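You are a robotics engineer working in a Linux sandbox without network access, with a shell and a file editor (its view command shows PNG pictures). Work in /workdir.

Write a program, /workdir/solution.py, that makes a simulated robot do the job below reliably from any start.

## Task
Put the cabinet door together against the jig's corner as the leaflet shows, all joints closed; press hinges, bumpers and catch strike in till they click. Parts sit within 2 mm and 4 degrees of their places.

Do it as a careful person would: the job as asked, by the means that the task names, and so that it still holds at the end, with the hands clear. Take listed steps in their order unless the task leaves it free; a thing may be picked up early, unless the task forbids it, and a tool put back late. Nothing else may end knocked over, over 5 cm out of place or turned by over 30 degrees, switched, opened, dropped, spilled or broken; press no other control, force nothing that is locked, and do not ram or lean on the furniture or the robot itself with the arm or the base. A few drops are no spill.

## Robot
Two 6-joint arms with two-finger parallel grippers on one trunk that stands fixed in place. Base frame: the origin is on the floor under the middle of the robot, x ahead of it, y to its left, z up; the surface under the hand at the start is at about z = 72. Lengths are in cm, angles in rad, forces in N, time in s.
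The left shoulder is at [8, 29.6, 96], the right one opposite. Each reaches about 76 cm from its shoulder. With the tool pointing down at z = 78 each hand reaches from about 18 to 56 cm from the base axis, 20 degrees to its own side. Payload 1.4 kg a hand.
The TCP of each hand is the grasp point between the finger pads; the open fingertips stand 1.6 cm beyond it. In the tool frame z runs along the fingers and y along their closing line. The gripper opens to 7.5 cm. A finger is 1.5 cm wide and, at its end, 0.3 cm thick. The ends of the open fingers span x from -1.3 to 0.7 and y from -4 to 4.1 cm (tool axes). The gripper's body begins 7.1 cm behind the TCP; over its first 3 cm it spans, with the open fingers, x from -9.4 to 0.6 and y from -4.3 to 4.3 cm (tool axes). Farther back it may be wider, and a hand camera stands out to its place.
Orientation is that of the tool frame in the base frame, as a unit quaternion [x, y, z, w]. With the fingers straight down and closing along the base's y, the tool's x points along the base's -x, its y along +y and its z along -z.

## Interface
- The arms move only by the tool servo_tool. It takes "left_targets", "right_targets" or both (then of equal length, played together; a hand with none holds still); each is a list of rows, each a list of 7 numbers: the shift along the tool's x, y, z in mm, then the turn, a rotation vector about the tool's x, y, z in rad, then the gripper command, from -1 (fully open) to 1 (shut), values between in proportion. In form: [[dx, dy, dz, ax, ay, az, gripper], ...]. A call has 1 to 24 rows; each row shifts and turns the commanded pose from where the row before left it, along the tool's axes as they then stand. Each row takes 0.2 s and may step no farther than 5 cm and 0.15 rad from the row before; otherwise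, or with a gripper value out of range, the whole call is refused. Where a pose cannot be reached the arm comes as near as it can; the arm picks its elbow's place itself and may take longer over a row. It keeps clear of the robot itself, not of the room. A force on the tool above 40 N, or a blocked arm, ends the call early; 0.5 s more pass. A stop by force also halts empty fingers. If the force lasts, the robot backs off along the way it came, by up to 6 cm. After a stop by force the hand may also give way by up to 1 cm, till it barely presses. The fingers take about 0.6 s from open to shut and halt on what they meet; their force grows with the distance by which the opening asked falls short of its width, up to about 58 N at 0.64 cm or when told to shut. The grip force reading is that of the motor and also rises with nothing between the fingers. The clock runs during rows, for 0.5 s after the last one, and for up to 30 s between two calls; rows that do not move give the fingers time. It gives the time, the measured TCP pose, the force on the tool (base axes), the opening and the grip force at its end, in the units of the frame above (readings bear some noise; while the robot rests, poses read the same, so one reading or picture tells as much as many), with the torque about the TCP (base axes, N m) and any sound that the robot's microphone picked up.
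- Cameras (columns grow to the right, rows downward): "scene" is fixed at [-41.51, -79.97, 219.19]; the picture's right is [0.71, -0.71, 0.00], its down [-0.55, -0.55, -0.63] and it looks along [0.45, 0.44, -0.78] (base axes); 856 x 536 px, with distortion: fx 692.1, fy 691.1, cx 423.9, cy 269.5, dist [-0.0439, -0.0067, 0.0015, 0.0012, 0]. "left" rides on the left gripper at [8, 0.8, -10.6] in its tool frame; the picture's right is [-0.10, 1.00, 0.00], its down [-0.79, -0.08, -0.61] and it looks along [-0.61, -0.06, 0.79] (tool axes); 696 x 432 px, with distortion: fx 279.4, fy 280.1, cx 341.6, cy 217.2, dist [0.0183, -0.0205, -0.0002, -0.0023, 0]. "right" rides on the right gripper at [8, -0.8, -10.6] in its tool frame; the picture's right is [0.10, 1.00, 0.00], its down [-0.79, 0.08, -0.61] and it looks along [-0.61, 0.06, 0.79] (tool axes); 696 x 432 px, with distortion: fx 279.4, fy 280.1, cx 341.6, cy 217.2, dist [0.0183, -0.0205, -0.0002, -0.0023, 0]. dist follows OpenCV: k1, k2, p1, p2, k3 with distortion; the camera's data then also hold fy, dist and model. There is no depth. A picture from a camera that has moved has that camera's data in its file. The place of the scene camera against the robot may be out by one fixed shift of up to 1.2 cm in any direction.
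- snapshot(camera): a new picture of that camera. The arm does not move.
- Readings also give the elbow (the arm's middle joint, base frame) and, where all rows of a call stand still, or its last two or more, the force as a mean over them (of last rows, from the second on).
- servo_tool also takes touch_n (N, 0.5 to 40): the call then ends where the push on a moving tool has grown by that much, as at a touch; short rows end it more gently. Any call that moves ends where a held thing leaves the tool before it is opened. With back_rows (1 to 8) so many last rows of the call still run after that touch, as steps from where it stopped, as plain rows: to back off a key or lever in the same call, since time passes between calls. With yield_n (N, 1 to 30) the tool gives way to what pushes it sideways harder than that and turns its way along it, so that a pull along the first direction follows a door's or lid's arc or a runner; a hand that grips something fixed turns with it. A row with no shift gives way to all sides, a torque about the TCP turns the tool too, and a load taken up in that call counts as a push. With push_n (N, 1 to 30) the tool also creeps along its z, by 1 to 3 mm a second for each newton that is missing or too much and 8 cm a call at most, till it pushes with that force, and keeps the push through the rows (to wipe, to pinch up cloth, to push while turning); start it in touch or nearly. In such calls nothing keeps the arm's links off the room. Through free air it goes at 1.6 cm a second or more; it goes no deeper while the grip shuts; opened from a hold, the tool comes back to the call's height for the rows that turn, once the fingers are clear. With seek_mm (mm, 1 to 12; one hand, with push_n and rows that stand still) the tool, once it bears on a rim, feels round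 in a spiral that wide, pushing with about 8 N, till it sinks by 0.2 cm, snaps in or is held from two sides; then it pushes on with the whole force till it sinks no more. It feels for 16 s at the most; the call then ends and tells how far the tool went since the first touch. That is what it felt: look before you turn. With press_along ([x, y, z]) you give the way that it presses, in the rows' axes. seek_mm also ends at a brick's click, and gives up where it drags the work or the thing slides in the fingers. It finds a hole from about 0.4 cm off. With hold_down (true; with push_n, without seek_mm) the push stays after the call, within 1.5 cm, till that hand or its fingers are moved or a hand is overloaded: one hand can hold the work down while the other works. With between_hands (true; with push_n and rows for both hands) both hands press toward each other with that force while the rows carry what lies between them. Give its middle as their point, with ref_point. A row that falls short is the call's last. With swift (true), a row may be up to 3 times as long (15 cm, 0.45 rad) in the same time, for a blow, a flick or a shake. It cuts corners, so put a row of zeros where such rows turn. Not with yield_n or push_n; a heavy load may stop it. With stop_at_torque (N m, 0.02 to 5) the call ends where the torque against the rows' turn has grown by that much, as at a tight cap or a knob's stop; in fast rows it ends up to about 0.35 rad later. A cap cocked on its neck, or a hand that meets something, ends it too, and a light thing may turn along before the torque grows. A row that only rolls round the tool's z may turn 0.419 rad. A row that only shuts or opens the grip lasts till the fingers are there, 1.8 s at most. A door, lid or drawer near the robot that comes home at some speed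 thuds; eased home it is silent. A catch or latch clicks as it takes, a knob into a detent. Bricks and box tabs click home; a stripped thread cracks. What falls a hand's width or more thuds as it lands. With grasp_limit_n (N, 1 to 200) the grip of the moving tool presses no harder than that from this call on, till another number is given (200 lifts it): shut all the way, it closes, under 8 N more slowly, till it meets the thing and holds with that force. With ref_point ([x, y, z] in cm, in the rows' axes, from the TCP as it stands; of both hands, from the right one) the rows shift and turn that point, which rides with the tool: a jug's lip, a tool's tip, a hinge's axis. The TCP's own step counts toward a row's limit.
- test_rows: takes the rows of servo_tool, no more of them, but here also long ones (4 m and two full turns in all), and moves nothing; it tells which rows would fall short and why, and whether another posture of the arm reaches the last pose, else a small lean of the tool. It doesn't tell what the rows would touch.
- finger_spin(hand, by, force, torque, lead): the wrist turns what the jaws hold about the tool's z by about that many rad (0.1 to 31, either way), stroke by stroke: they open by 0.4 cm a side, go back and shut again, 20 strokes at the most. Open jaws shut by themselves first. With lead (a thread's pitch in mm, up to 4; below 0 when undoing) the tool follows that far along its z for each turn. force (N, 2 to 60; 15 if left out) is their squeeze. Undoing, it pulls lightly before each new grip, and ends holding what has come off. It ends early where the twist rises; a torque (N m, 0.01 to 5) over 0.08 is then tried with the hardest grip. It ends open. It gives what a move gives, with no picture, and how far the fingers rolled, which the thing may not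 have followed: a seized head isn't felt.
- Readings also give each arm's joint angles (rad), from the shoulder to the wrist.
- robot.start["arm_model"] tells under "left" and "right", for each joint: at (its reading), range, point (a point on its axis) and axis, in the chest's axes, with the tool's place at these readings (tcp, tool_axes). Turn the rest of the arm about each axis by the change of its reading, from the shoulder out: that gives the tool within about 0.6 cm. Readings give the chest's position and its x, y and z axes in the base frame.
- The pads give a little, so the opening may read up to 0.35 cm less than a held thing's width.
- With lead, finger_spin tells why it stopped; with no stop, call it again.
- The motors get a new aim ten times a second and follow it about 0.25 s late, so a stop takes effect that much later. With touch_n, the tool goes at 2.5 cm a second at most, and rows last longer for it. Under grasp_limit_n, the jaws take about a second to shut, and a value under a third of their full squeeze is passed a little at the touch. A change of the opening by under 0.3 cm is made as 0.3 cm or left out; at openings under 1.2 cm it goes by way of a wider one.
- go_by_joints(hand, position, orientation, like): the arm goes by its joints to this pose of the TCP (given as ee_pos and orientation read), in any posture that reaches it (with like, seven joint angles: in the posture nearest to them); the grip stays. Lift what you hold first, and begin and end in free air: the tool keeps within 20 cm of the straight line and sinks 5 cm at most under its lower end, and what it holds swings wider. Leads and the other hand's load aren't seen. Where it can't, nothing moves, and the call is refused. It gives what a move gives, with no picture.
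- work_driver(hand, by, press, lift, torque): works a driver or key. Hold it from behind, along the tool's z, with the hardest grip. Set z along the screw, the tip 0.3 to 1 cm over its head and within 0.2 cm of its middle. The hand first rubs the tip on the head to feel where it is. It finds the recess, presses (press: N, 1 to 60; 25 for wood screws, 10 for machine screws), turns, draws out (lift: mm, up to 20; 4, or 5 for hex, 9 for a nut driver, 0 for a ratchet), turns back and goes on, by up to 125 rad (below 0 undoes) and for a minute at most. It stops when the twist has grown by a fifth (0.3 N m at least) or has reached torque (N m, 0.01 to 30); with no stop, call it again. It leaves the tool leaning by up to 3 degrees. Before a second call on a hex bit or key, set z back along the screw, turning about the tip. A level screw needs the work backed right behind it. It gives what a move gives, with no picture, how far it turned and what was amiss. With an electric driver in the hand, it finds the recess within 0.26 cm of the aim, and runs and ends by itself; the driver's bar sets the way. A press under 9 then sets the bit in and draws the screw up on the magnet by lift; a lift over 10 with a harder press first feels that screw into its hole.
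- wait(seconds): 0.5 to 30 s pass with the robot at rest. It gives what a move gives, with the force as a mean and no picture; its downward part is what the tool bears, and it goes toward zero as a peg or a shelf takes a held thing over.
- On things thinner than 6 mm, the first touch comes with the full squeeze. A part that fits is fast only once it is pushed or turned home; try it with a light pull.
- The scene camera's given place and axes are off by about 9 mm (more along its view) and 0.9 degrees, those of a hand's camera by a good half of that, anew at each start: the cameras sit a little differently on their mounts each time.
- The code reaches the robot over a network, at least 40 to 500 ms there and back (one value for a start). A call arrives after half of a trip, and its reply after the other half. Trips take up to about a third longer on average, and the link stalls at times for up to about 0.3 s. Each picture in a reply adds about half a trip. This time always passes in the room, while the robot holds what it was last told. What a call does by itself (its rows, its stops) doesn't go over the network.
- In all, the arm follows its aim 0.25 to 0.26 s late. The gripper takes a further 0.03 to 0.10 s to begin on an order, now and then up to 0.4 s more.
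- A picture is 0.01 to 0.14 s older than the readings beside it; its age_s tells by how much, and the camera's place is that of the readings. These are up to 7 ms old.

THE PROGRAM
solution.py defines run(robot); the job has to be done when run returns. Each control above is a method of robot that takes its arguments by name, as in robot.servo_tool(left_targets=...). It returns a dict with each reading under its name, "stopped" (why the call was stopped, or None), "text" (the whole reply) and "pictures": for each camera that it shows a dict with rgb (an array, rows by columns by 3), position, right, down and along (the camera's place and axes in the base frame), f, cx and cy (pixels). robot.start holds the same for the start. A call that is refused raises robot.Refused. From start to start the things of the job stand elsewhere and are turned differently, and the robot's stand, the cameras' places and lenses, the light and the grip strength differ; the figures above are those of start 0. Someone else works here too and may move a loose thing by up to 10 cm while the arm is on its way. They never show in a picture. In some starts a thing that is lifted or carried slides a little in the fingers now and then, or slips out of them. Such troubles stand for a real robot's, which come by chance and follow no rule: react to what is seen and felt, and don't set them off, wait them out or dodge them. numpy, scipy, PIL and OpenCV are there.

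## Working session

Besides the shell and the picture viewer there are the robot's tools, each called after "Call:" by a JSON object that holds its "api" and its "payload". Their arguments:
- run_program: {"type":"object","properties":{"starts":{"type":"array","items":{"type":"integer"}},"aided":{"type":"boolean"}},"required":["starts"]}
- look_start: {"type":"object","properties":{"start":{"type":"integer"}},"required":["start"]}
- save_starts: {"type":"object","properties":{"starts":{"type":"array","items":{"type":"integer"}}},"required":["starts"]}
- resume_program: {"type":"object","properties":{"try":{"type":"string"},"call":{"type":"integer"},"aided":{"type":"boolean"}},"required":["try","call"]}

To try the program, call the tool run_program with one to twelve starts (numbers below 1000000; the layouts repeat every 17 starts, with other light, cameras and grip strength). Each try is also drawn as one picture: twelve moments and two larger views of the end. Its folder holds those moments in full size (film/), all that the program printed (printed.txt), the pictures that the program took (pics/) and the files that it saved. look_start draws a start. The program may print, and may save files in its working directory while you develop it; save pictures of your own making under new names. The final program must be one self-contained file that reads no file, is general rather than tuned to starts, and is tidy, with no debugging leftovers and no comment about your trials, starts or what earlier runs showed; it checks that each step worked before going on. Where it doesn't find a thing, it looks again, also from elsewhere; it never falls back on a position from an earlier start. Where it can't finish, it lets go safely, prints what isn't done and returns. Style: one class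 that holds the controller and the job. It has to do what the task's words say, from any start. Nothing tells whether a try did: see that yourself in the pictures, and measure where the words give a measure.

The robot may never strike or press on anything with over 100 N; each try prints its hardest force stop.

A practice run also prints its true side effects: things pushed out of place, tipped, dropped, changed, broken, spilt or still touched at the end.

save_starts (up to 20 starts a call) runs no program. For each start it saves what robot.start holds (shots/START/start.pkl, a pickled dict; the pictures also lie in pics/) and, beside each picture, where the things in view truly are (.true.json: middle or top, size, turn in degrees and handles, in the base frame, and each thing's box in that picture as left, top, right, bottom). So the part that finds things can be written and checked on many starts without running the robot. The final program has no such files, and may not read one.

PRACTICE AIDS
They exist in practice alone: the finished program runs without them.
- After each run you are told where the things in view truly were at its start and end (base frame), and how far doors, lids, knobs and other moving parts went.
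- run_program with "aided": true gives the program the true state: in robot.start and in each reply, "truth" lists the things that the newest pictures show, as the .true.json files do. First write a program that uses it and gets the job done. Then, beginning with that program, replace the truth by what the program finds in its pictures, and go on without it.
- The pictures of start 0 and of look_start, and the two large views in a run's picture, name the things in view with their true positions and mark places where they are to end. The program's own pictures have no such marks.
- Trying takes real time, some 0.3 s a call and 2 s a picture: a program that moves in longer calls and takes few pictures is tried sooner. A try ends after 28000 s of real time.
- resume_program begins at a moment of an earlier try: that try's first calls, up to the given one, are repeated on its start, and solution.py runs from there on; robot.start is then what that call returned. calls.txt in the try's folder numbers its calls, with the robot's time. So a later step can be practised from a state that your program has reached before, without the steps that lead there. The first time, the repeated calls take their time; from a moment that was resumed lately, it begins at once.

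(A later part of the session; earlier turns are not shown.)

```bash
cd /workdir/dev; cat src/60_handle.py | head -480
```

```text
    def survey(self):
        """Finds all parts and whatever is in the way, and lets the boards improve the calibration."""
        views = self.left.views + self.right.views
        leaflet = best_fit(LEAFLET, pose(grid([2], [-13, -11.5, -10], [BENCH])), views, loose(0.3, 0, 0, 1), 1)[0]
        self.things, self.wall = [thing_at(JIG, np.eye(4)), thing_at(LEAFLET, leaflet)], find_wall(views)
        self.anchors = self.things[:1]
        for kind in (*BOARDS, BLOCK):
            frame, score = self.spot(kind, views, BENCH_LOW, BENCH_HIGH, 3)[0]
            if score > 0.4:
                self.things.append(thing_at(kind, frame))
        for arm in self.arms:
            self.register(arm, [thing for thing in self.things[2:] if (thing.pose[1, 3] > 0) == (arm is self.left)])
        self.clutter = clutter(views, self.things, self.wall)
        views += self.sweep()
        for kind in (*BOARDS, *HARDWARE):
            if len(self.all(kind)) < (*BOARDS, *HARDWARE).count(kind):
                self.things.append(self.find(kind, views, BENCH_LOW, BENCH_HIGH) or self.search(kind))
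                self.clutter = clutter(views, self.things, self.wall)
        self.surveyed, self.left.views, self.right.views = True, [], []

    def others(self, *without):
        return [thing for thing in self.things if not any(thing is other for other in without)]

    def all(self, kind):
        return [thing for thing in self.things if thing.kind is kind]

    def sweep(self, distance=27):
        """Pictures of the whole bench from above."""
        return [view for spot in SWEEP for view in self.look(spot + np.zeros(3), distance)]

    def plain(self, kind, views, *without):
        """The views without the known things that could be taken for one of this kind."""
        alike = [thing for thing in self.others(*without) if thing.kind.colour in LOOK_ALIKE[kind.colour]]
        pieces = [piece for thing in alike for piece in placed(thing.kind, thing.pose)]
        pieces += FENCES + RACK if kind.colour == WOOD else wall_pieces(self.wall) if kind.colour != RUBBER else []
        return [masked(view, pieces) for view in views]

    def spot(self, kind, views, low, high, count):
        """Poses within these bounds at which the views seem to show a new thing of this kind, with their scores, the best first."""
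        plain, fits = self.plain(kind, views), []
        ground = self.heights(self.things[:2] if kind.rims is not None else [thing for thing in self.things if thing.kind.rims is not None])
        tall = (self.clutter > 3.5) & (self.surveyed or kind is not HINGE)  # a hinge counts as clutter till it is found
        if self.surveyed and kind is BUMPER:  # the shadow at the leaflet's foot is as dark
            tall |= grown(self.heights(self.all(LEAFLET)))[..., 5] > 2
        ground = np.where(tall, 4, np.maximum(ground, 0.2 if kind is PLANK else BENCH))
        for guess in proposals(kind, plain, low, high, ground, count):
            if kind.rims is None:
                guesses = likely_poses(kind, plain, guess, 2.5 if kind is HINGE else 1)[:None if self.surveyed else 4]
            else:
                guesses = list(guess @ turned(Z, [0, 180][:2 // len(kind.turns)]))
                if self.surveyed:  # once boards have been carried, one may have fallen onto something
                    guesses += [resting(kind, guess, self.heights(self.things)) for guess in guesses]
            frame, score = max((judged(kind, guess, views, plain) for guess in guesses), key=lambda fit: fit[1])
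            fits.append((frame, 0 if under(tall, frame[:3, 3]) else score))
        if kind.rims is not None and max(score for _, score in fits) < 0.6:
            # A board's plan tells little of where it lies along its length.
            shifts = pose(np.outer([-2.4, -1.2, 1.2, 2.4], kind.lengthwise))
            for i, (frame, _) in enumerate(fits):
                guesses = (frame @ shifts[:, None] @ turned(Z, [0, 180][:2 // len(kind.turns)])).reshape(-1, 4, 4)
                fits[i] = max(fits[i], *(judged(kind, guess, views, plain) for guess in guesses), key=lambda fit: fit[1])
        if kind.rims is not None and max(score for _, score in fits) < 0.6 and self.surveyed:
            # It may have fallen across other boards, against which neither it nor its marks stand out.
            shifts = pose(grid([-0.3, 0.3], [-0.3, 0.3], [0]))[:, None] @ turned(Z, [-2.5, 2.5, 177.5, 182.5])
            for guess in proposals(kind, plain, low, high, np.where(ground > 2, ground, 1.5), 2, views):
                guesses = resting(kind, guess, self.heights(self.things)) @ shifts.reshape(-1, 4, 4)
                frame, share = best_fit(kind, guesses, best_views(views, kind, guess), loose(0.4, 0.1, 2, 3), 0.6)
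                fits.append((frame, share - 0.1))
        return sorted(fits, key=lambda fit: -fit[1])

    def find(self, kind, views, low, high, least=0.55):
        """A new thing of this kind within these bounds, or None. What the views leave in doubt gets a closer look."""
        best = None
        for frame, score in self.spot(kind, views, low, high, 4):
            self.note("find", kind.name, round(score, 2), frame[:3, 3], frame[:3, 2])
            if 0.3 < score < 0.66 and least < 0.6:
                middle = apply(frame, [kind.middle])[0]
                frame, score = self.spot(kind, self.look(middle, viewing_distance(kind), 2), middle[:2] - 3, middle[:2] + 3, 1)[0]
                self.note(" close", round(score, 2), frame[:3, 3], frame[:3, 2])
            if score > least:
                best, least = thing_at(kind, frame), score
        return best

    def search(self, kind):
        for distance, least in ((32, 0.52), (24, 0.4)):
            thing = self.find(kind, self.sweep(distance), BENCH_LOW, BENCH_HIGH, least)
            if thing:
                return thing
        raise RuntimeError(f"no {kind.name} is seen")

    def find_again(self, thing):
        """Looks for a thing where it was last, then round there, then all over the bench."""
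        if self.reply["time"] > PATIENCE:
            raise RuntimeError("too many attempts have failed")
        kind, middle = thing.kind, apply(thing.pose, [thing.kind.middle])[0] * [1, 1, 0] + Z
        views = self.look(middle, viewing_distance(kind) + 2, 2)
        if kind.rims is None:
            frame, score = judged(kind, thing.pose, views, self.plain(kind, views, thing))
            self.note("again", kind.name, round(score, 2), frame[:3, 3])
            if score > 0.64:
                thing.pose = frame
                return
        elif self.confirm(thing, views, least=0.75) and marks_seen(kind, thing.pose, views) > -0.15:
            return
        others = self.things = self.others(thing)
        try:
            low, high = np.maximum(middle[:2] - 13, BENCH_LOW), np.minimum(middle[:2] + 13, BENCH_HIGH)
            frame = (self.find(kind, views, low, high) or self.search(kind)).pose
        finally:
            self.things = [*others, thing]
        if kind is RAIL and frame[:3, 0] @ thing.pose[:3, 0] < 0 and marks_seen(kind, frame, views) < 0.45:
            frame = frame @ turned(Z, 180)  # unless its marks say otherwise, it has hardly spun round
        thing.pose = frame

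    # ------------------------------------------------------------ moving about and looking

    def heights(self, things):
        heights = np.full_like(self.clutter, BENCH)
        for thing in things:
            raise_map(heights, thing)
        return heights

    def relief(self, *without):
        """The height map of the bench, as grown() gives it, without these things and those in the hands."""
        return grown(np.maximum(self.clutter, self.heights(self.others(*without, self.left.held, self.right.held))))

    def travel(self, arm, goal):
        """Takes a hand through free air to a pose, with the other one out of its way."""
        other = self.right if arm is self.left else self.left
        if not other.parked:
            self.park(other)
        self.go(arm, goal)

    def go(self, arm, goal):
        load = apply(inv(arm.grasp), outline(arm.held.kind)) if arm.held else None
        for _ in range(3):
            arm.trim = arm.trim / 2
            free = self.move((arm, *route(arm, self.relief(), goal, load)[1:]), pace=2.5 if arm.held else 4)
            self.check_hold(arm)
            if self.reply["stopped"]:
                raise RuntimeError(f"the {arm.hand} hand was {self.reply['stopped']}")
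            if length(arm.tool[:3, 3] - goal[:3, 3]) > 1.5:
                self.rest(arm)
            if length(arm.tool[:3, 3] - goal[:3, 3]) <= 1.5:
                return
            self.note("OFF", twist_between(goal, arm.tool), free)
            if free:
                self.anchor(arm)
        raise RuntimeError(f"the {arm.hand} hand doesn't get where it is sent")

    def check_hold(self, arm):
        if arm.held and arm.opening < 0.5:
            raise RuntimeError(f"the {arm.held.kind.name} has slipped out")

    def look(self, point, distance, count=1):
        """Pictures of a point from about this distance, from as steeply above as can be, each from another side."""
        relief, views = self.relief(), []
        attitudes, distances = np.tile(ATTITUDES, (2, 1, 1)), np.repeat([distance, distance + 7], len(ATTITUDES))
        stands = pose(point) @ attitudes @ pose(-np.array([8, 0, -10.6]) - np.outer(distances, SIGHT))
        sights = apply(attitudes, [SIGHT])[:, 0]
        rays_back = point + 0.5 * Z - sights[:, None] * np.arange(1, 12)[:, None]
        costs = 8 * (1 + sights[:, 2]) + distances / 3 + 3 * (under(relief, rays_back)[..., 0] > rays_back[..., 2]).any(1)
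        costs = np.where(stands[:, 2, 3] > 6, costs, np.inf)
        costs = costs + [np.where(room(arm, relief, stands, arm.opening, in_flight=True) > 0.45, strain(arm, stands), np.inf)
                         for arm in self.arms]
        for _ in range(count):
            effort = [np.abs(joints_for(arm, stands) - arm.joints).max(1) / 2 + arm.parked for arm in self.arms]
            side, best = np.unravel_index((costs + effort).argmin(), costs.shape)
            if np.isinf(costs[side, best]):
                break
            self.travel(self.arms[side], stands[best])
            views.append(self.snapshot(self.arms[side]))
            costs += 6 * np.exp(-(length(sights - sights[best]) / 0.5) ** 2)
        return views

    def refit(self, thing, views, freedom, reach=0.6, least=None):
        """The pose near a thing's own that new pictures show it at, or None if they don't show it with this least score."""
        kind = exposed(thing, self.relief(thing))
        if kind.rims is not None:
            hardware = [piece for other in self.things if other.kind.rims is None for piece in placed(other.kind, other.pose)]
            views = [masked(view, hardware) for view in views]
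        plain = self.plain(kind, views, thing)
        frame, score, share = fitted(kind, thing.pose, views, plain, freedom, reach)
        if kind.rims is None and max(project(view, apply(frame, kind.points))[1].mean() for view in plain) < 0.4:
            score = max(score, share - 0.17)
        if kind.rims is not None and score < 0.6 and len(views) > 1:
            frame, score = max((frame, score), consensus(kind, frame, views, freedom), key=lambda fit: fit[1])
            self.note("  consensus %.2f>%.2f" % (share, score))
        if kind.rims is not None and score < 0.6 and not thing.home:
            # The board may have slid along itself or, as two views can tell, have come to lie on something.
            slid = frame @ pose(np.outer([-1.8, -0.9, 0, 0.9, 1.8], kind.lengthwise))
            other, better = best_fit(kind, slid, views, np.r_[freedom, (len(views) > 1) * loose(0, 0.5, 5, 0)], reach)
            self.note("  slid %.2f>%.2f" % (score, better), twist_between(frame, other))
            if better > score + 0.15:
                frame, score = other, better
        self.note("  fit", thing.kind.name, round(score, 2), round(share, 2), twist_between(thing.pose, frame), frame[:3, 3])
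        return frame if score > (least or (0.28 if kind.rims is None else 0.48)) else None

    def confirm(self, thing, views, freedom=None, **options):
        """Updates a thing's pose from new pictures; true if it is there."""
        if freedom is None:
            freedom = loose(0.6, 0, 0, 4 if thing.kind.rims is not None else 10 * (abs(thing.pose[2, 2]) < 0.9 or thing.kind is HINGE))
        frame = self.refit(thing, views, freedom, **options)
        if frame is not None:
            shift_to(thing, frame)
        return frame is not None

    def correction(self, view, spot):
        """The small move that puts a view right, by what it shows round a spot of the jig and of the boards fast in it."""
        rims = []
        for thing in self.anchors:
            points, directions = np.moveaxis(sharp_rims(exposed(thing, self.relief(thing)), thing.pose, view), 1, 0)
            rims.append(np.stack([apply(thing.pose, points) - spot, directions @ thing.pose[:3, :3].T], 1))
        hiding = [piece for thing in self.others(*self.anchors) for piece in placed(thing.kind, thing.pose)]
        frame, share = fit_edges(SimpleNamespace(colour=WOOD, rims=np.concatenate(rims), lengthwise=0 * X), pose(spot),
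                                 [masked(view, hiding)], loose(0.2, 0.25, 0.4, 0.4), 0.5)
        self.note("  anchor %.2f" % share, twist_between(pose(spot), frame) * np.repeat([1, 57], 3))
        return pose(spot) @ inv(frame) if share > 0.35 else np.eye(4)

    def gauge(self, thing, arm=None):
        """Measures where a board lies in the jig, from where this hand is or else from above."""
        def shown(views, reach, least):
            for view in views:
                view.pose = self.correction(view, thing.pose[:3, 3]) @ view.pose
            return self.confirm(thing, views, reach=reach, least=least)

        if not (arm and shown([self.snapshot(arm)], 0.6, 0.58)
                or shown(self.look(thing.pose[:3, 3], 24, 2), 1.2, 0.3 if thing.home else 0.42)):
            raise RuntimeError(f"the {thing.kind.name} isn't where it was")
        if tilted(thing.pose):
            raise RuntimeError(f"the {thing.kind.name} doesn't lie flat")

    def report(self, error):
        print(f"After {self.reply['time']:.0f} s a step has failed: {error}.")

    def note(self, *words):
        print(f"[{self.reply['time']:.0f}]", *words)

    # ------------------------------------------------------------ carrying

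    def stages(self, thing, relief):
        """Poses at which the thing could be put down for a new grip: on flat, free places before the robot.

        Hardware stays off the jig, but it may wait on the finished door: a bumper on the planks, the rest on the rails.
        """
        kind, places = thing.kind, grid(np.arange(-24, 0, 2.5), np.arange(-55.4, 26, 2.3), [0])
        places[:, 2] = under(relief, places)[:, 0]
        places = places[under(relief, places)[:, 5] < places[:, 2] + 0.7]
        x, _, z = places.T
        on_door = self.all(CATCH_STILE)[0].home & (np.abs(x + 11.5) < 3) & (np.abs(z - (1.22 if kind is BUMPER else 1.9)) < 0.05)
        on_floor, chosen = np.isclose(z, BENCH, atol=0.01) | np.isclose(z, 0, atol=0.01), []
        for index, rest in enumerate(kind.rests[:2 if kind is BUMPER else 3]):
            poses = pose(places)[:, None] @ turned(Z, np.arange(0, 360, 30)) @ rest
            points, feet = apply(poses, outline(kind)), apply(rest, outline(kind))[:, 2] < 0.3
            ground = under(relief, points) - z[:, None, None, None]
            fits = on_floor[:, None] & (points[..., 0].min(-1) > -29) & (kind.rims is not None or ~near_jig(points, 2.5))
            fits |= on_door[:, None] & (index == 0)
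            fits &= (ground[..., 3].max(-1) < 0.05) & (ground[..., feet, 0].min(-1) > -0.05)
            worth = np.where(fits.any(1), fits.mean(1), -9) - 0.02 * length(places - apply(base_of(self.left), [[37, 0, 72]]))
            for _ in range(5):
                best = worth.argmax()
                chosen.append(poses[best][fits[best]])
                worth[length(places - places[best]) < max(9, length(kind.points[:, :2]).max())] = -99
        return np.concatenate(chosen)

    def plan(self, thing, goals, penalties, aside=False, skews=(0,), spacing=7.5):
        """The first step of the cheapest way to one of the goals: the hand, its grasp and opening, and where to let go.

        A thing that is to go aside, or is taken askew by one of these angles about the vertical, is only laid down again.
        """
        kind, (grasps, costs, widths) = thing.kind, grasps_of(thing.kind, spacing)
        relief, around = self.relief(thing), self.relief()
        turns, blind, (lie, sink) = kind.turns, 6 if kind is HINGE else 14, levelled(thing)
        goals, penalties = (goals[:, None] @ turns).reshape(-1, 4, 4), np.repeat(penalties, len(turns))
        failures = np.zeros((2, 1, len(grasps)))
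        for step in thing.tried:
            unlike = length(twist_between(step.grasp, grasps) * np.repeat([0.7, 3], 3))
            failures[int(step.arm is self.right)] += 3 * np.exp(-unlike ** 2)

        def holding(frames, relief, spare, blindness=0):
            tools = frames[:, None] @ grasps
            efforts = np.full((2, *tools.shape[:2]), np.inf)
            for (arm, effort), width in itertools.product(zip(self.arms, efforts), np.unique(widths)):
                level = (widths == width) & (np.abs(tools[..., 2, 1]) < 0.3)
                effort[level] = awkwardness(arm, relief, tools[level], min(width + spare, FULL_OPENING))
            return efforts + blindness * (kind.rims is None) * (1 + tools[..., 2, :3] @ RAY) ** 2

        def taking(skew):
            pivot = pose(apply(thing.pose, [4.4 * Z if kind is HINGE else kind.middle])[0])
            starts = pivot @ turned(Z, skew) @ inv(pivot) @ lie @ turns
            spares = np.array([0.6, 1.1, 1.9, 2.8]) + abs(skew) * length(kind.points).max() ** 0.5 / 42
            extra = 30 * (starts[:, None] @ grasps)[..., 2, 1] ** 2 + abs(skew) / 8 + costs + failures
            extra = np.where(np.isinf(holding(starts, relief, 0)) | (widths < 1.3) & (skew != 0), np.inf, extra)
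            return np.stack([holding(starts, around, spare, blind) + extra for spare in spares], 1), starts, spares, skew

        takes, starts, spares, skew = min(map(taking, skews), key=lambda way: way[0].min())
        first = takes.min((1, 2))
        if np.isinf(first.min()):
            return None
        stops, remaining, holds = goals, penalties, holding(goals, relief, 0.35, 4)
        if kind.rims is None:
            tools = goals[:, None] @ grasps
            holds += (12 if kind is HINGE else 24) * (1 + tools[..., 2, 2])
            holds += 7 * np.array([slack(joints_for(arm, pose([1.5, 0.5, 1.2]) @ tools)) < 0.04 for arm in self.arms])
        if aside or skew or (first[:, None] + holds + remaining[:, None]).min() > 17:
            stages = self.stages(thing, relief)
            between_holds = holding(stages, relief, 1.1, 1)
            stops, holds = np.concatenate([goals, stages]), np.concatenate([holds, between_holds], 1)
            retakes = between_holds + blind * (kind.rims is None) * (1 + (stages[:, None] @ grasps)[..., 2, :3] @ RAY) ** 2 + costs + 8
            remaining = np.r_[penalties, np.full(len(stages), np.inf)]
            for _ in range(3):
                remaining[len(goals):] = (retakes + (holds + remaining[:, None]).min(1)[:, None]).min((0, 2))
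            remaining[:len(goals)] += np.inf if aside or skew else 0
            remaining[(skew != 0) & (np.abs(stops[:, 2, 2] - thing.pose[2, 2]) > 0.3)] = np.inf
        total = first[:, None] + holds + remaining[:, None]
        side, stop, grasp = np.unravel_index(total.argmin(), total.shape)
        spare, start = np.unravel_index(takes[side, :, :, grasp].argmin(), takes.shape[1:3])
        self.note("plan", kind.name, self.arms[side].hand[0], "%.1f = %.1f+%.1f+%.1f+%.1f" % (total.min(), first[side, grasp] - costs[grasp], costs[grasp], holds[side, stop, grasp], remaining[stop]), "GOAL" if stop < len(goals) else "stage", stops[stop][:3, 3].round(1), stops[stop][2, 2].round(1),
                  "z", (starts[start] @ grasps[grasp])[:3, 2].round(2), (stops[stop] @ grasps[grasp])[:3, 2].round(2), "cam", (starts[start] @ grasps[grasp])[2, 0].round(1), (stops[stop] @ grasps[grasp])[2, 0].round(1), "w", widths[grasp], spares[spare].round(1), "SKEW %d" % skew if skew else "")
        if np.isinf(total.min()):
            return None
        return SimpleNamespace(thing=thing, arm=self.arms[side], grasp=grasps[grasp],
                               take=inv(thing.pose) @ pose(-sink * Z) @ starts[start] @ grasps[grasp],
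                               width=widths[grasp], opening=widths[grasp] + spares[spare],
                               askew=skew != 0, release=stops[stop], last=stop < len(goals), cost=total.min())

    def descend(self, arm, goal, height):
        """Brings the tool straight down to the goal, correcting it at this height; returns how far off it stays."""
        self.move((arm, pose(height * Z) @ goal), pace=1)
        self.settle(arm, pose(height * Z) @ goal)
        self.move((arm, goal), pace=0.4)
        return length(arm.tool[:3, 3] - goal[:3, 3])

    def hover(self, arm, tool, height):
        """The pose this high over another. Where the arm's reach ends, it is drawn back in the fingers' plane, or else lower."""
        rises, backs = grid(np.linspace(height, 2, 8), [0, 0.15, -0.15, 0.3, -0.3, 0.5, -0.5]).T
        poses = pose(np.outer(rises, Z) + np.outer(rises * backs, unit(np.cross(tool[:3, 1], Z)))) @ tool
        return poses[np.argmax(slack(joints_for(arm, poses)) > 0.04)]

    def touch(self, arm, tool):
        """Lowers the tool till it bears lightly on what it should meet at this pose; returns how much higher that is."""
        self.descend(arm, pose(-0.6 * Z) @ tool, 1.3)
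        if arm.tool[2, 3] < tool[2, 3] - 0.35:
            self.move((arm, pose(-1.1 * Z) @ tool), pace=0.4)
        return arm.tool[2, 3] - tool[2, 3]

    def relax(self, arm):
        """Takes the force off the tool where it is."""
        arm.lead = np.zeros(6)
        self.move((arm, arm.tool))

    def lift(self, arm, height):
        self.move((arm, self.hover(arm, arm.tool, height)), pace=1)

    def sight(self, thing, step, least):
        """Brings the hand over a thing and measures it; returns the last view, or None if the thing isn't there.

        A board is seen from higher up first, to have its ends in view; from close by its marks show which way round it lies.
        """
        arm, kind, tool = step.arm, thing.kind, thing.pose @ step.take
        height = max(5 + 2.5 * min(tool[2, 0], 0), top_of(thing) + 1 - tool[2, 3] - lowest(tool))
        for higher in [0] if kind.rims is None else [8, 0]:
            self.travel(arm, self.hover(arm, tool, height + higher))
            view = self.snapshot(arm)
            if not self.confirm(thing, [view], loose(0.6, 0.1, 2, 10) if kind is HINGE else None, least=least):
                return None
        if not near_goal(thing) and marks_seen(kind, thing.pose, [view]) < (-0.15 if thing.pose[2, 3] < 1.5 else -0.45):
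            self.note("TURNED ROUND", kind.name)
            thing.pose = thing.pose @ turned(Z, 180)
        return view

    def pick(self, thing, step):
        """Takes a thing as planned; false if it lies too far from where the plan had it."""
        arm, before, kind, self.step = step.arm, thing.pose, thing.kind, step
        self.set_fingers(step.opening, arm)
        for looked in (False, True):
            view = self.sight(thing, step, 0.6 if len(kind.turns) > 2 and not looked else None)
            if not view and not looked:
                self.find_again(thing)
            if length(twist_between(before, thing.pose) * [1, 1, 0, 2.5, 2.5, 2.5]) > 0.7:
                return False
            if view:
                break
        tool, heights = thing.pose @ step.take, apply(thing.pose, kind.points)[:, 2]
        tips = tool[2, 3] + lowest(tool)
        height = min(heights.max() - tips, 1.5) + 0.4
        grounded = pose((heights.min() - tips) * Z) @ tool
        if (kind is BUMPER and tips < heights.min() + 0.6 or kind is STRIKE and tips < heights.min() + 1.3
                and room(arm, self.relief(thing), pose(0.3 * Z) @ grounded, step.opening) > 0.12):
            self.descend(arm, tool, height)
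            thing.pose = pose(self.touch(arm, grounded) * Z) @ thing.pose
            self.note(" ground", thing.pose[2, 3] - before[2, 3])
            self.confirm(thing, [self.snapshot(arm), *[view] * bool(view)], loose(0.4, 0.05, 0, 10 * (abs(thing.pose[2, 2]) < 0.9)))
            tool, height = thing.pose @ step.take, 0.6
        self.descend(arm, tool, height)
        trim = arm.trim
        if self.settle(arm, tool, 0.15) > (0.7 if tips < heights.min() + 0.7 else 0.5):
            raise RuntimeError(f"the fingers don't get round the {kind.name}")
        if arm.tool[2, 3] > tool[2, 3] + 0.2 and tips < heights.min() + 0.7:  # the fingertips stand on the ground
            tool, arm.trim = pose((arm.tool[2, 3] - tool[2, 3] - 0.1) * Z) @ tool, trim
            self.note(" stands", tool[2, 3] + lowest(tool) - tips)
            self.move((arm, pose(0.2 * Z) @ tool))
        off = inv(tool) @ arm.tool
        self.set_fingers(0, arm)
        self.note(" closed", arm.opening, twist_between(tool, arm.tool))
        excess = arm.opening + 0.1 - step.width
        if not (abs(excess) < 1 if step.askew else (-0.14 if step.width == 1.4 else -0.35) < excess < 0.35):
            self.set_fingers(step.opening, arm)
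            raise RuntimeError(f"the fingers missed the {kind.name}")
        arm.held, arm.grasp, arm.origin = thing, step.grasp @ pose(off[:3, 3] * (X + Z), rotvec(off) * Y), tool @ inv(step.grasp)
        if near_goal(thing):  # it has to come out of the grooves before it can rise
            out = pose(np.minimum((thing.goal - thing.pose)[:3, 3] - [1, 1.3, 0], 0) * (X + Y))
            arm.origin = out @ arm.origin
            self.move((arm, out @ arm.tool), pace=0.4)
        self.lift(arm, 4)
        self.check_grasp(arm)
        return True

    def check_grasp(self, arm):
        """Measures how the thing lies in the fingers. How far a small one is from the camera cannot be seen."""
        thing, zero = arm.held, np.zeros(3)
        size = length(thing.kind.points).max()
        pivot = 0.08 if size > 2 else 0.05 * (1 - (arm.grasp[2, :3] @ RAY) ** 2)
        freedom = np.array([[*0.3 * np.cross(Y, RAY), *zero], [*min(0.3, size / 50) * RAY, *zero], [*0.03 * Y, *zero],
                            [*zero, *0.005 * X], [*zero, *pivot * Y], [*zero, *0.005 * Z]]) @ np.kron(np.eye(2), arm.tool[:3, :3].T)
        freedom = freedom @ carried(apply(arm.tool, [Z])[0], thing.pose[:3, 3]).T
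        self.confirm(thing, [self.snapshot(arm)], freedom, least=0.55 if thing.kind is HINGE else None)
        arm.grasp = inv(thing.pose) @ arm.tool
        self.note(" in hand", arm.opening, arm.grasp[:3, 3])
        self.check_hold(arm)

    def release(self, arm):
        """Lets go of the held thing where it is, and lifts the hand clear."""
        self.relax(arm)
        thing, arm.held = arm.held, None
        self.set_fingers(arm.opening + 0.7, arm)
        self.lift(arm, np.clip(top_of(thing) - arm.tool[2, 3] + 3, 4, 6))

    def put(self, arm, place, slide=0):
        """Lays the held thing down. One that would tip over there is slid this far along x before it is let go."""
        thing = arm.held
        self.travel(arm, self.hover(arm, place @ arm.grasp, 3))
        self.check_grasp(arm)
        if self.touch(arm, place @ arm.grasp) > 0.42 and slide:  # it has come down on its neighbour's edge
            self.note(" high", twist_between(place, thing.pose))
            self.touch(arm, pose(-0.35 * X) @ place @ arm.grasp)
        self.note(" put", twist_between(place, thing.pose))
        if slide:
            place = pose(slide * X) @ place
            self.relax(arm)
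            tool = pose((place - thing.pose)[0, 3] * X) @ arm.tool
            self.move((arm, tool), pace=0.3)
            self.settle(arm, tool, 0.2)
            self.note(" slid on", twist_between(place, thing.pose))
        self.release(arm)
        thing.pose = nudged(place, twist_between(place, thing.pose) * [1, 1, 0, 0, 0, 1])

    def fetch(self, thing, goals, penalties, aside=False):
        """Takes a thing in a grasp that gets it to one of the goals, putting it down on the way as needed."""
        for count in range(8):
            points = apply(thing.pose, thing.kind.points)
            sunk = max(under(self.relief(thing), points)[:, 0].min() - points[:, 2].min(), 0)
            thing.pose = pose(sunk * Z) @ thing.pose
            step = self.plan(thing, goals, penalties, aside)
            if step and thing.kind is PLANK and abs(thing.pose[2, 0]) < 0.1:  # so thin a thing is taken at the height it is seen at
                thing.pose = pose(-min(sunk, 0.5) * Z) @ thing.pose
            if step is None and thing.kind.rims is None:
                step = self.plan(thing, goals, penalties, aside, np.arange(-60, 61, 10), 3)
            if step is None:
                self.loosen(thing, goals, count % 3 + (3.5 if thing.kind is HINGE else 1.5))
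            elif self.pick(thing, step):
                if step.last or aside:
                    return step
                self.put(step.arm, step.release)
                if step.askew:
                    self.find_again(thing)
        raise RuntimeError(f"no hand gets the {thing.kind.name} to its place")

    def loosen(self, thing, goals, least):
        """Moves a thing that no hand can take to a goal, by at least this much, to the nearest place where one can."""
```

```bash
cd /workdir/dev; cat src/60_handle.py | tail -n +481
```

```text
        kind, relief = thing.kind, self.relief(thing)
        grasps, costs, widths = grasps_of(kind, 7.5)
        shifts = np.multiply.outer(least + np.array([0, 1.5, 3.5, 6, 8.5]), apply(turned(Z, np.arange(0, 360, 22.5)), [X])).reshape(-1, 3)
        edge = apply(thing.pose, outline(kind))
        edge = edge[under(relief, edge)[:, 1] < edge[:, 2] + 0.5]
        swept = edge + np.multiply.outer(np.linspace(0.4, 1, 6), shifts)[:, :, None]
        ground = under(relief, edge)[:, 0].max()
        shifts = shifts[(under(relief, swept)[..., 1].max((0, 2)) < ground + 0.05) & (swept[-1, :, :, 0].min(1) > -30)]
        tools, efforts = (thing.pose @ kind.turns)[:, None] @ grasps, []
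        level = (np.abs(tools[..., 2, 1]) < 0.3) & (tools[..., 2, 2] < -0.4)
        for arm in self.arms:
            ends = awkwardness(arm, relief, (goals[:, None] @ kind.turns).reshape(-1, 1, 4, 4) @ grasps, widths[0] + 0.35)
            further = np.broadcast_to(costs + ends.min(0, initial=15), level.shape)[level]
            efforts.append(awkwardness(arm, relief, pose(shifts)[:, None] @ tools[level], widths[0] + 1.1) + further)
        if not len(shifts):
            raise RuntimeError(f"no hand gets at the {kind.name}")
        unease = np.min([length(to_ease(arm, thing.pose[:3, 3] + shifts)) for arm in self.arms], 0)
        efforts = np.minimum(np.min(efforts, (0, 2), initial=np.inf), 50 + unease / 2) + 0.6 * length(shifts)
        self.note(" loosen", np.sort(efforts)[:6], shifts[efforts.argsort()][:6, :2].round(1).tolist())
        self.drag(thing, shifts[efforts.argmin()])
        self.find_again(thing)

    # ------------------------------------------------------------ hardware

    def insert(self, step, stile, seat):
        """Feels the held part into its hole, a point in the stile's frame, by drawing it across toward the jig's corner.

        Where it catches, it is rocked in under a rising push.
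        """
        arm, thing, before = step.arm, step.arm.held, self.clicks
        tip, upright = thing.kind.points[:, 2].min() * Z, pose(turn=rotvec(inv(stile.pose) @ step.release))
        above = self.hover(arm, step.release @ arm.grasp, 3)
        if stile.kind is CATCH_STILE:
            self.travel(arm, above)
            self.gauge(stile, arm)
            shift_to(stile, pose(min((stile.goal - stile.pose)[1, 3] + 0.15, 0) * Y) @ stile.pose)  # it cannot be inside the fence
        self.travel(arm, above)
        self.check_grasp(arm)
        closing = unit((step.release @ arm.grasp)[:3, 1] * (X + Y))
        way, side, _ = turned(Z, np.clip((np.degrees(np.arctan2(closing[0], -closing[1])) + 45) % 180 - 45, 15, 75))[:3, :3].T
        frame, aim = stile.pose, np.zeros(3)

        def tool_at(shift, turn=(0, 0, 0)):
            return pose(shift + aim) @ frame @ pose(seat, turn) @ upright @ pose(-tip) @ arm.grasp

        def offset():
            return apply(thing.pose, [tip])[0] - apply(frame, [seat])[0]

        def depth():
            return level - apply(thing.pose, [tip])[0, 2]

        def rock_in():
            turns = np.radians([0 * Z, 5 * Z, -5 * Z, 3 * side, 3 * way, -3 * way, -3 * side, 0 * Z])
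            for push, turn in zip((3.5, 5, 6, 7, 7, 7, 7, 2.5), turns):
                if depth() > deep or self.clicks > before or push > 6 and depth() < 0.1:
                    return
                self.move((arm, tool_at(offset() - aim - 0.5 * Z, turn)), pace=0.4, force=0.3 * way - push * Z)
                self.note(" wiggled", push, offset() @ np.array([way, side, Z]).T, "%.2f" % depth())

        # The stile's level is felt first, where a peg cannot drop into the hole and doesn't hide it from the camera.
        spots = 1.4 * apply(turned(Z, np.arange(-120, 121, 30)), [X])[:, 0]
        tools = pose(spots) @ step.release @ arm.grasp
        spot = spots[np.argmin(spots @ tools[0, :3, 0] + 3 * (room(arm, self.relief(), tools, arm.opening) < 0.1))]
        self.touch(arm, tool_at(-0.9 * way if thing.kind is HINGE else spot))
        for attempt, aside in enumerate((0, 0, 0.15, -0.15, 0.3, 0, -0.3, 0.45, -0.45)):
            view = self.snapshot(arm)
            seen = self.refit(stile, [view], loose(0.4, 0.4, 0.5, 1))
            frame = frame if seen is None else seen
            if attempt == 0:
                slid = offset()[2]
                thing.pose = pose(-slid * Z) @ thing.pose
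                self.confirm(thing, [view], np.array([[*0.3 * np.cross(closing, Z), 0, 0, 0]]), reach=0.4)
                arm.grasp, level = inv(thing.pose) @ arm.tool, apply(thing.pose, [tip])[0, 2]
                deep = np.clip(arm.tool[2, 3] + lowest(arm.tool, arm.opening) - level - 0.1, 0.13, -0.42 * tip[2])
                self.note(" sticks out", arm.tool[2, 3] + lowest(arm.tool, arm.opening) - level, slid)
                if thing.kind is HINGE and slid > 0.9:
                    raise RuntimeError("the hinge has slid in the fingers")
            start = aside * side - (0.35 if attempt < 2 else 0.7) * way
            self.note(" at", offset() @ np.array([way, side, Z]).T, "way", way, "turn", np.degrees(rotvec(thing.pose @ inv(frame @ upright))))
            self.relax(arm)
            self.move((arm, pose(0.6 * Z) @ arm.tool, tool_at(start + 0.5 * (side + way) + 1.2 * Z), tool_at(start + 0.5 * Z),
                       tool_at(start - 0.15 * Z)), pace=0.4)
            self.note(" touched", aside, offset() @ np.array([way, side, Z]).T, "%.2f" % depth())
            self.move((arm, tool_at(start - 0.3 * Z)), force=0.7 * way - 2 * Z)
            for drag in (1.3, 2, 3):
                self.move((arm, tool_at(start + drag * 0.45 * way - 0.45 * Z)), pace=0.1, force=drag * way - 2 * Z)
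                self.note(" swept", offset() @ np.array([way, side, Z]).T, "%.2f" % depth())
                if depth() > 0.12 or drag > 1.3 and (offset() - start) @ way < 0.85:
                    rock_in()
                if depth() > 0.12 or offset() @ way > 0.5:
                    break
            self.check_hold(arm)
            if thing.kind is HINGE and depth() > 0.5 and abs(offset() @ way) > 1 and self.clicks == before:
                raise RuntimeError("the hinge has turned in the fingers")
            needed = min(deep, 0.22) if thing.kind is not HINGE else 0.5 if abs(offset() @ way) < 0.6 else 0.7
            if depth() > needed or self.clicks > before:
                shift_to(stile, pose(np.clip(offset(), -0.5, 0) * (X + Y)) @ stile.pose)
                return
            aim -= 0.5 * (offset() @ side - aside) * side
        raise RuntimeError(f"the {thing.kind.name} doesn't go into its hole")

    def bear_down(self, arm, tool):
        """Presses straight down at a pose, harder and harder till there is a click or the fingertips slip off.

        An arm that is long held far off its command counts as blocked, so the hardest push is a short one.
        A held part would slide in the fingers under that, so only bare fingertips give it.
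        """
        before = self.clicks
        give = np.abs(bearing(arm, forward(arm.hand, joints_for(arm, tool)), Z) / STIFFNESS).max()
        for force in np.linspace(6, min(0.16 / give, 22 if arm.held else 30), 5):
            free = self.move((arm, tool), force=-force * Z)
            self.note(" press", round(force), twist_between(tool, arm.tool)[:3], self.reply[f"{arm.hand}_ft_force"])
            if self.clicks > before or not free or not arm.held and arm.tool[2, 3] < tool[2, 3] - 0.5:
                return
        if not arm.held:
            self.play((arm, reachable_steps(arm.command, self.commands(arm, np.array([tool, tool]), -48 * Z)[[-1] * 8])))
            self.note(" jab", twist_between(tool, arm.tool)[:3], self.reply[f"{arm.hand}_ft_force"])

    def fingertips_on(self, thing, spots, attitudes=ATTITUDES, opening=0):
        """The hand that can best bear down on each of these spots of a thing, and its pose with the fingertips at the origin.

        Poses in which the thing was pressed before are shunned.
        """
        tips = apply(attitudes, finger_points(0, FINGER[:1], np.linspace(0, 1, 5)).reshape(-1, 3))
        weights = np.exp(-12 * (tips[..., 2:] - tips[..., 2:].min(1, keepdims=True)))
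        pads = (tips * weights).sum(1) / weights.sum(1) * (X + Y) + np.outer(lowest(attitudes), Z)
        bases, relief = pose(-pads) @ attitudes, self.relief(thing)
        tools = pose(spots)[:, None] @ bases
        levers = length(apply(bases, [WRIST + LINKS[4]])[:, 0, :2])
        stale = sum(4 * np.exp(-2 * length(rotvec(bases @ inv(base))) ** 2) for base in thing.pressed)
        costs = [(awkwardness(arm, relief, tools, opening) + 9 * (room(arm, relief - 9, pose([-1, 0, -5]) @ tools, 0) < 0.3)).max(0)
                 + levers + stale + 10 * attitudes[:, 2, 1] ** 2 + 3 * arm.parked + np.abs(joints_for(arm, tools[0]) - arm.joints).max(1)
                 for arm in self.arms]
        side, best = np.unravel_index(np.argmin(costs), np.shape(costs))
        self.note(" fingertips", side, attitudes[best][:3, 2].round(2), np.min(costs).round(1))
        if np.isinf(np.min(costs)):
            raise RuntimeError(f"no hand can bear down on the {thing.kind.name}")
        return self.arms[side], bases[best]

    def press(self, thing, shifts):
        """Presses a piece of hardware with the fingertips, at these shifts from its middle, till it clicks.

        They bear on its head, or on a hinge's plate either side of its arm.
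        """
        if thing.kind is HINGE:
            top, attitudes, opening = [-0.6, 0, 0.4], aimed(0, 0, 0, *grid([0, 180], np.arange(-45, 61, 5)).T), 3.6
        else:
            top, attitudes, opening = (thing.kind.points[:, 2].max() + 0.2) * Z, ATTITUDES, 0
        before, spot = self.clicks, apply(thing.pose, [top])
        arm, base = self.fingertips_on(thing, spot, attitudes, opening)
        thing.pressed.append(base)
        self.set_fingers(3.6, arm)
        height = min(top_of(thing) - spot[0, 2] + 4, 8)

        def approach():
            self.travel(arm, self.hover(arm, pose(spot[0]) @ base, height))
            self.move((arm, self.hover(arm, pose(spot[0]) @ base, 3)), pace=1)

        approach()
        frame = self.refit(thing, [self.snapshot(arm)], loose(0.3, 0.08, 0, 0))
        if frame is None:
            thing.home = self.refit(thing, self.look(spot[0], 20, 2), loose(0.4, 0.2, 0, 0), least=0.42) is not None
            if not thing.home:
                raise RuntimeError(f"the {thing.kind.name} isn't in its hole")
            frame = thing.pose
            approach()
        self.set_fingers(opening, arm)
        for tool in pose(spot + shifts + 0.85 * (frame - thing.pose)[:3, 3] * (X + Y) - 0.1 * Z) @ base:
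            for _ in range(2):
                self.descend(arm, pose(-0.2 * Z) @ tool, 0.8)
                if length((arm.tool - tool)[:2] @ np.r_[FINGERTIP, 1]) < 0.15:
                    break
            self.bear_down(arm, pose(-0.3 * Z) @ tool)
            self.relax(arm)
            if self.clicks > before:
                break
        self.lift(arm, height)

    def drag(self, thing, shift):
        """Draws a thing over the bench with the shut fingertips: pressed on a board's middle, or hooked over a piece of hardware."""
        kind, way = thing.kind, unit(shift)
        spot = apply(thing.pose, [kind.pieces[0].mean(0) + 0.8 * X * (kind is CATCH_STILE)])[0]
        top = under(grown(self.heights([thing])), spot)[4]
        if kind.rims is None:
            stroke = spot - 1.2 * way + np.outer([0, 0.5, 1], shift)
            stroke[:, 2], push = max(under(self.relief(thing), stroke)[:, 4].max() + 0.7, top - 1.6), 2
        else:
            stroke = spot + np.outer([0, 1], shift)
            stroke[:, 2], push = top, 6
        arm, base = self.fingertips_on(thing, stroke, np.concatenate([ATTITUDES, FLAT_ATTITUDES]))
        tool, before = pose([*stroke[0, :2], top]) @ base, apply(thing.pose, [kind.middle])[0]
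        self.set_fingers(0, arm)
        self.travel(arm, self.hover(arm, tool, 3))
        if self.confirm(thing, [self.snapshot(arm)]):
            tool = pose((apply(thing.pose, [kind.middle])[0] - before) * (X + Y)) @ tool
        self.touch(arm, tool)
        start = arm.tool
        self.move((arm, pose(-0.4 * Z) @ start), force=-push * Z)
        for pull in np.array([0.35, 0.6, 0.85]) * push:
            self.move((arm, pose(shift - 0.4 * Z) @ start), pace=0.5, force=pull * way - push * Z)
            self.note(" dragged", shift, twist_between(start, arm.tool))
            if (arm.tool - start)[:3, 3] @ way > length(shift) - 0.3:
                break
        self.move((arm, pose(-0.2 * Z) @ arm.tool), force=-0.7 * push * Z)
        self.relax(arm)
        shift_to(thing, pose((arm.tool - start)[:3, 3] * (X + Y)) @ thing.pose)
        self.lift(arm, 5)

    # ------------------------------------------------------------ pushing

    def behind(self, thing, way, travel):
        """Brings the shut fingertips down behind a board; returns the hand and the pose at which they would meet it."""
        kind, relief, around = thing.kind, self.relief(thing), self.relief()
        along, side = np.round(way @ thing.pose[:3, :3]), np.cross(Z, way)
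        piece = min(kind.pieces, key=lambda piece: (piece @ along).min())
        face = apply(thing.pose, [along * (piece @ along).min()])[0]
        floor = max(under(around, face - 0.7 * way)[0], 0) + 0.3
        tips = apply(ATTITUDES, gripper_points(0)[0][:176]) + np.outer(floor - lowest(ATTITUDES), Z)[:, None]
        ahead = np.where(tips[..., 2] < apply(thing.pose, piece)[:, 2].max() + 0.1, tips @ way, -9)
        lead, touching = ahead.max(1), ahead > ahead.max(1, keepdims=True) - 0.05
        middle = (tips @ side * touching).sum(1) / touching.sum(1)
        width = np.where(touching, tips @ side - middle[:, None], 0).max(1)
        overhang = lead - ahead.max(1, where=tips[..., 2] < floor + 0.4, initial=-9)
        asides = np.array([[0.3], [0.8]])
        tools = pose(face * (X + Y) - np.outer(lead, way) - np.outer(middle, side) + np.outer(floor - lowest(ATTITUDES), Z)
                     - asides[..., None] * (X + Y - np.abs(way))) @ ATTITUDES
        starts, ends = pose(-0.7 * way) @ tools, pose((travel - 0.8) * way) @ tools
        costs = np.array([awkwardness(arm, around, starts, 0) + awkwardness(arm, relief, ends, 0, 1) + 2 * arm.parked
                          + np.abs(joints_for(arm, starts) - arm.joints).max(-1) / 2 for arm in self.arms])
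        costs += 4 * (1 + ATTITUDES[:, 2, 2]) + 20 * overhang - width + asides
        hand, *best = np.unravel_index(costs.argmin(), costs.shape)
        if np.isinf(costs.min()):
            raise RuntimeError(f"no hand can push the {kind.name}")
        arm, tool = self.arms[hand], tools[tuple(best)]
        self.note(" push", kind.name, way, arm.hand, "cost", costs.min().round(1), "tool", tool[:3, 2], tool[:3, 0], "aside", best[0], "travel %.2f" % travel)
        self.set_fingers(0, arm)
        self.travel(arm, self.hover(arm, pose(-0.7 * way) @ tool, 3))
        self.descend(arm, pose(-0.7 * way) @ tool, 0.6)
        return arm, tool

    def push(self, thing, way, force, further=0.05):
        """Pushes a board along x or y to its goal: till it stands against this force, or with no force by sight."""
        start, travel = thing.pose, (thing.goal - thing.pose)[:3, 3] @ way
        if not force and travel < -0.2:
            return
        arm, tool = self.behind(thing, way, travel)
        end = pose(travel * way) @ tool

        def short():
            return (end - arm.tool)[:3] @ np.r_[FINGERTIP, 1] @ way

        if force:
            self.move((arm, end), pace=0.5, force=way)
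            self.move((arm, end), force=force * way)
            self.note(" pushed", twist_between(end, arm.tool))
        else:
            aim = pose(-0.45 * way) @ end
            self.move((arm, aim), pace=0.4)
            thing.pose = pose(max(travel - short(), 0) * way) @ start
            view, tip = self.snapshot(arm), apply(arm.tool, [FINGERTIP])[0]
            end = pose((further + (tip - apply(self.correction(view, tip), [tip])[0]) @ way) * way) @ end
            while 0.04 < short() and (aim - end)[:3, 3] @ way < 1.5:
                aim = pose(np.clip(0.7 * short(), 0.06, 0.4) * way) @ aim
                self.move((arm, aim), pace=0.4)
                self.note("  short %.2f" % short(), twist_between(aim, arm.tool)[:3])
        shift_to(thing, pose(max(travel - max(short(), 0), 0) * way + way[0] * (thing.goal - start)[2, 3] * Z) @ start)
        met = short() > -0.6
        self.move((arm, pose(-0.5 * way) @ arm.tool), pace=1)
        self.lift(arm, 4)
        side_on = thing.kind is RAIL and (arm.tool @ arm.mount)[1, 3] < -31.5  # the foot of its side then looks like its edge
        self.gauge(thing, arm if met and not side_on else None)

    # ------------------------------------------------------------ the steps of the job

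    def let_go(self):
        """Frees the hands and lifts them; a held thing is laid down where it was taken from."""
        for arm in self.arms:
            if arm.held and arm.opening > 0.5 and not arm.held.home:
                self.relax(arm)
                self.lift(arm, 4)
                self.put(arm, arm.origin)
            elif arm.held:
                self.release(arm)
            elif arm.tool[2, 3] < 8:
                self.relax(arm)
                self.lift(arm, 4)

    def attempt(self, step, thing, *details):
        """Does a step with a thing. If it fails, the hands let go, the thing is looked for, and the step begins anew."""
        for count in range(6):
            try:
                if count:
                    self.let_go()
                    if thing.home:
                        return
                    self.find_again(thing)
                return step(thing, *details)
            except self.troubles as error:
                self.report(error)
                if self.step and self.step.thing is thing:
                    thing.tried.append(self.step)
                if count == 5:
                    raise

    def choose(self, kind, goals):
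        """Of the loose things of a kind, the one that lies on top and is the easiest to take to a goal."""
        def effort(thing):
            step = self.plan(thing, goals, np.zeros(len(goals)))
            return (step.cost if step else 99) - 30 * top_of(thing) * (kind is PLANK)

        things = [thing for thing in self.all(kind) if not thing.home]
        return min(things, key=effort) if len(things) > 1 else things[0]

    def put_aside(self, thing):
        """Takes a piece of hardware off the jig."""
        _, stile, seat = next(row for row in SEATS if row[0] is thing.kind)
        goal = next(row[1] for row in DOOR if row[0] is stile) @ pose([seat])
        step = self.fetch(thing, goal, np.zeros(1), aside=True)
        self.put(step.arm, step.release)

    def seated(self, thing):
        """Whether a board is in its place; if it doesn't seem so, it is measured again from above."""
        def within():
            self.note("SEATED", thing.kind.name, twist_between(thing.goal, thing.pose) * np.repeat([1, 57], 3))
            play = 0.5 if thing.kind is PLANK else 0.3
            return (np.abs(twist_between(thing.goal, thing.pose)) < [play, play, 0.3, 0.1, 0.1, 0.04]).all()

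        if not within():
            self.gauge(thing)
        return within()

    def fit_board(self, thing, offsets, pushes):
        """Lays a board into the jig and pushes it home."""
        goal = thing.goal
        off = min(length(twist_between(goal, frame) * np.repeat([1, 15], 3)) for frame in thing.pose @ thing.kind.turns)
        if off > length(offsets[0]) + 0.5 or tilted(thing.pose) or (thing.pose - goal)[2, 3] > offsets[0][2] + 0.45:
            step = self.fetch(thing, pose(offsets) @ goal, np.arange(len(offsets)))
            self.put(step.arm, step.release, max(STRIPS[0][0, 0] + 0.6 - step.release[0, 3], 0) * (thing.kind is PLANK))
            self.gauge(thing, step.arm)
        thing.pose = min(thing.pose @ thing.kind.turns, key=lambda frame: length(rotvec(frame @ inv(goal))))
        for _ in range(2):
            for way, force in pushes:
                self.push(thing, way, force)
            if self.seated(thing):
                thing.pose, thing.home = goal, True
                return
        raise RuntimeError(f"the {thing.kind.name} doesn't go home")

    def mount(self, thing, stile, seat):
        """Puts a piece of hardware into its hole, unless it is there, and presses it till it clicks."""
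        before = self.clicks
        try:
            if not thing.home:
                step = self.fetch(thing, pose([[0, 0, 0 if thing.kind is HINGE else 0.4]]) @ stile.pose @ pose(seat), np.zeros(1))
                self.insert(step, stile, seat)
                thing.home = True
                if thing.kind is HINGE and self.clicks == before:
                    self.bear_down(step.arm, pose(-0.2 * Z) @ step.arm.tool)
                self.release(step.arm)
            thing.pose = stile.pose @ pose(seat)
            for shifts in PRESSES:
                if self.clicks == before:
                    self.press(thing, shifts)
        finally:
            if self.clicks > before:
                thing.home = thing.clicked = True

    def clear_jig(self):
        for thing in self.things[2:]:
            if thing.kind in HARDWARE and near_jig(apply(thing.pose, thing.kind.points), 0):
                self.attempt(self.put_aside, thing)

    def build(self):
        for kind, goal, offsets, pushes in DOOR[sum(thing.home for thing in self.things):]:
            thing = self.choose(kind, pose(offsets) @ goal)
            thing.goal = goal
            self.attempt(self.fit_board, thing, offsets, pushes)
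            if len(self.anchors) < 3:
                self.anchors.append(thing)
            self.checkpoint(f"b{sum(thing.home for thing in self.things)}")

    def fit_hardware(self):
        """Mounts all hardware. While a click is lacking, or one piece was heard to pop out, they are pressed again."""
        fittings = []
        for kind, stile, seat in SEATS[sum(len(thing.riders) for thing in self.things):]:
            stile = self.all(stile)[0]
            thing = self.choose(kind, stile.pose @ pose([seat]))
            fittings.append((thing, stile, np.array(seat)))
            self.attempt(self.mount, *fittings[-1])
            thing.pose = stile.pose @ pose(seat)
            stile.riders.append(thing)
            self.checkpoint(f"h{sum(len(thing.riders) for thing in self.things)}")
        for each, (thing, *place) in itertools.product((False, False, True), fittings):
            if self.clicks - self.pops < len(SEATS) and (each or not thing.clicked):
                self.attempt(self.mount, thing, *place)

    def checkpoint(self, name):
        pass

    def close_up(self):
        """Pushes the frame together again, as fitting the hardware may have drawn it apart, and measures it."""
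        hinge_stile, catch_stile = self.all(HINGE_STILE) + self.all(CATCH_STILE)
        right_rail, left_rail = sorted(self.all(RAIL), key=lambda rail: rail.pose[1, 3])
        for force in (5, 7.5, 7.5, 7.5):
            try:
                self.let_go()
                self.gauge(catch_stile)
                apart = not self.seated(catch_stile)
                if apart:
                    self.gauge(hinge_stile)
                self.push(hinge_stile, Y, 5)
                self.push(catch_stile, Y, 5)
                self.push(catch_stile, X, force)
                if apart:  # what lies between the stiles has no free edge to push on
                    for part in (left_rail, *self.all(PLANK)):
                        self.drag(part, 0.8 * Y)
                        part.pose = part.goal
                    continue
                self.gauge(right_rail)
                for further in (0.05, 0.15, 0.25):
                    if right_rail.pose[1, 3] < right_rail.goal[1, 3] - 0.12:
                        self.push(right_rail, Y, 0, further)
                if all(map(self.seated, (hinge_stile, right_rail, catch_stile))):
                    return
            except self.troubles as error:
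                self.report(error)
        raise RuntimeError("the frame's joints don't stay closed")

    def park(self, arm):
        side = HANDS[arm.hand]
        self.go(arm, base_of(arm) @ aimed(26, 50 * side, 92, 35 * side))
        arm.parked = True

    def leave(self):
        """Frees the hands after a failure. What cannot be laid back is lowered onto whatever is under it."""
        with contextlib.suppress(*self.troubles):
            self.let_go()
        for arm in self.arms:
            with contextlib.suppress(*self.troubles):
                if arm.held:
                    points = apply(arm.held.pose, outline(arm.held.kind))
                    self.touch(arm, pose((under(self.relief(), points)[:, 0] - points[:, 2]).max() * Z) @ arm.tool)
                    self.release(arm)

    def run(self):
        try:
            self.calibrate_cameras()
            self.calibrate_arms()
            self.survey()
            self.checkpoint("cal")
            self.clear_jig()
            self.checkpoint("clear")
            self.build()
            self.fit_hardware()
            self.close_up()
            if self.clicks - self.pops < len(SEATS):
                raise RuntimeError("not all of the hardware was heard to click in")
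            print("The door is together, and its hardware has clicked in.")
        except Exception as error:
            missing = [kind.name for kind in (*BOARDS, *HARDWARE)]
            for thing in self.things:
                if thing.clicked if thing.kind.rims is None else thing.home:
                    missing.remove(thing.kind.name)
            print(f"Not done: {error}. Still to be fitted: {', '.join(missing) or 'nothing'}.")
            self.checkpoint("x")
            self.leave()
        self.checkpoint("end")
        for arm in self.arms:
            with contextlib.suppress(*self.troubles):
                self.park(arm)
```

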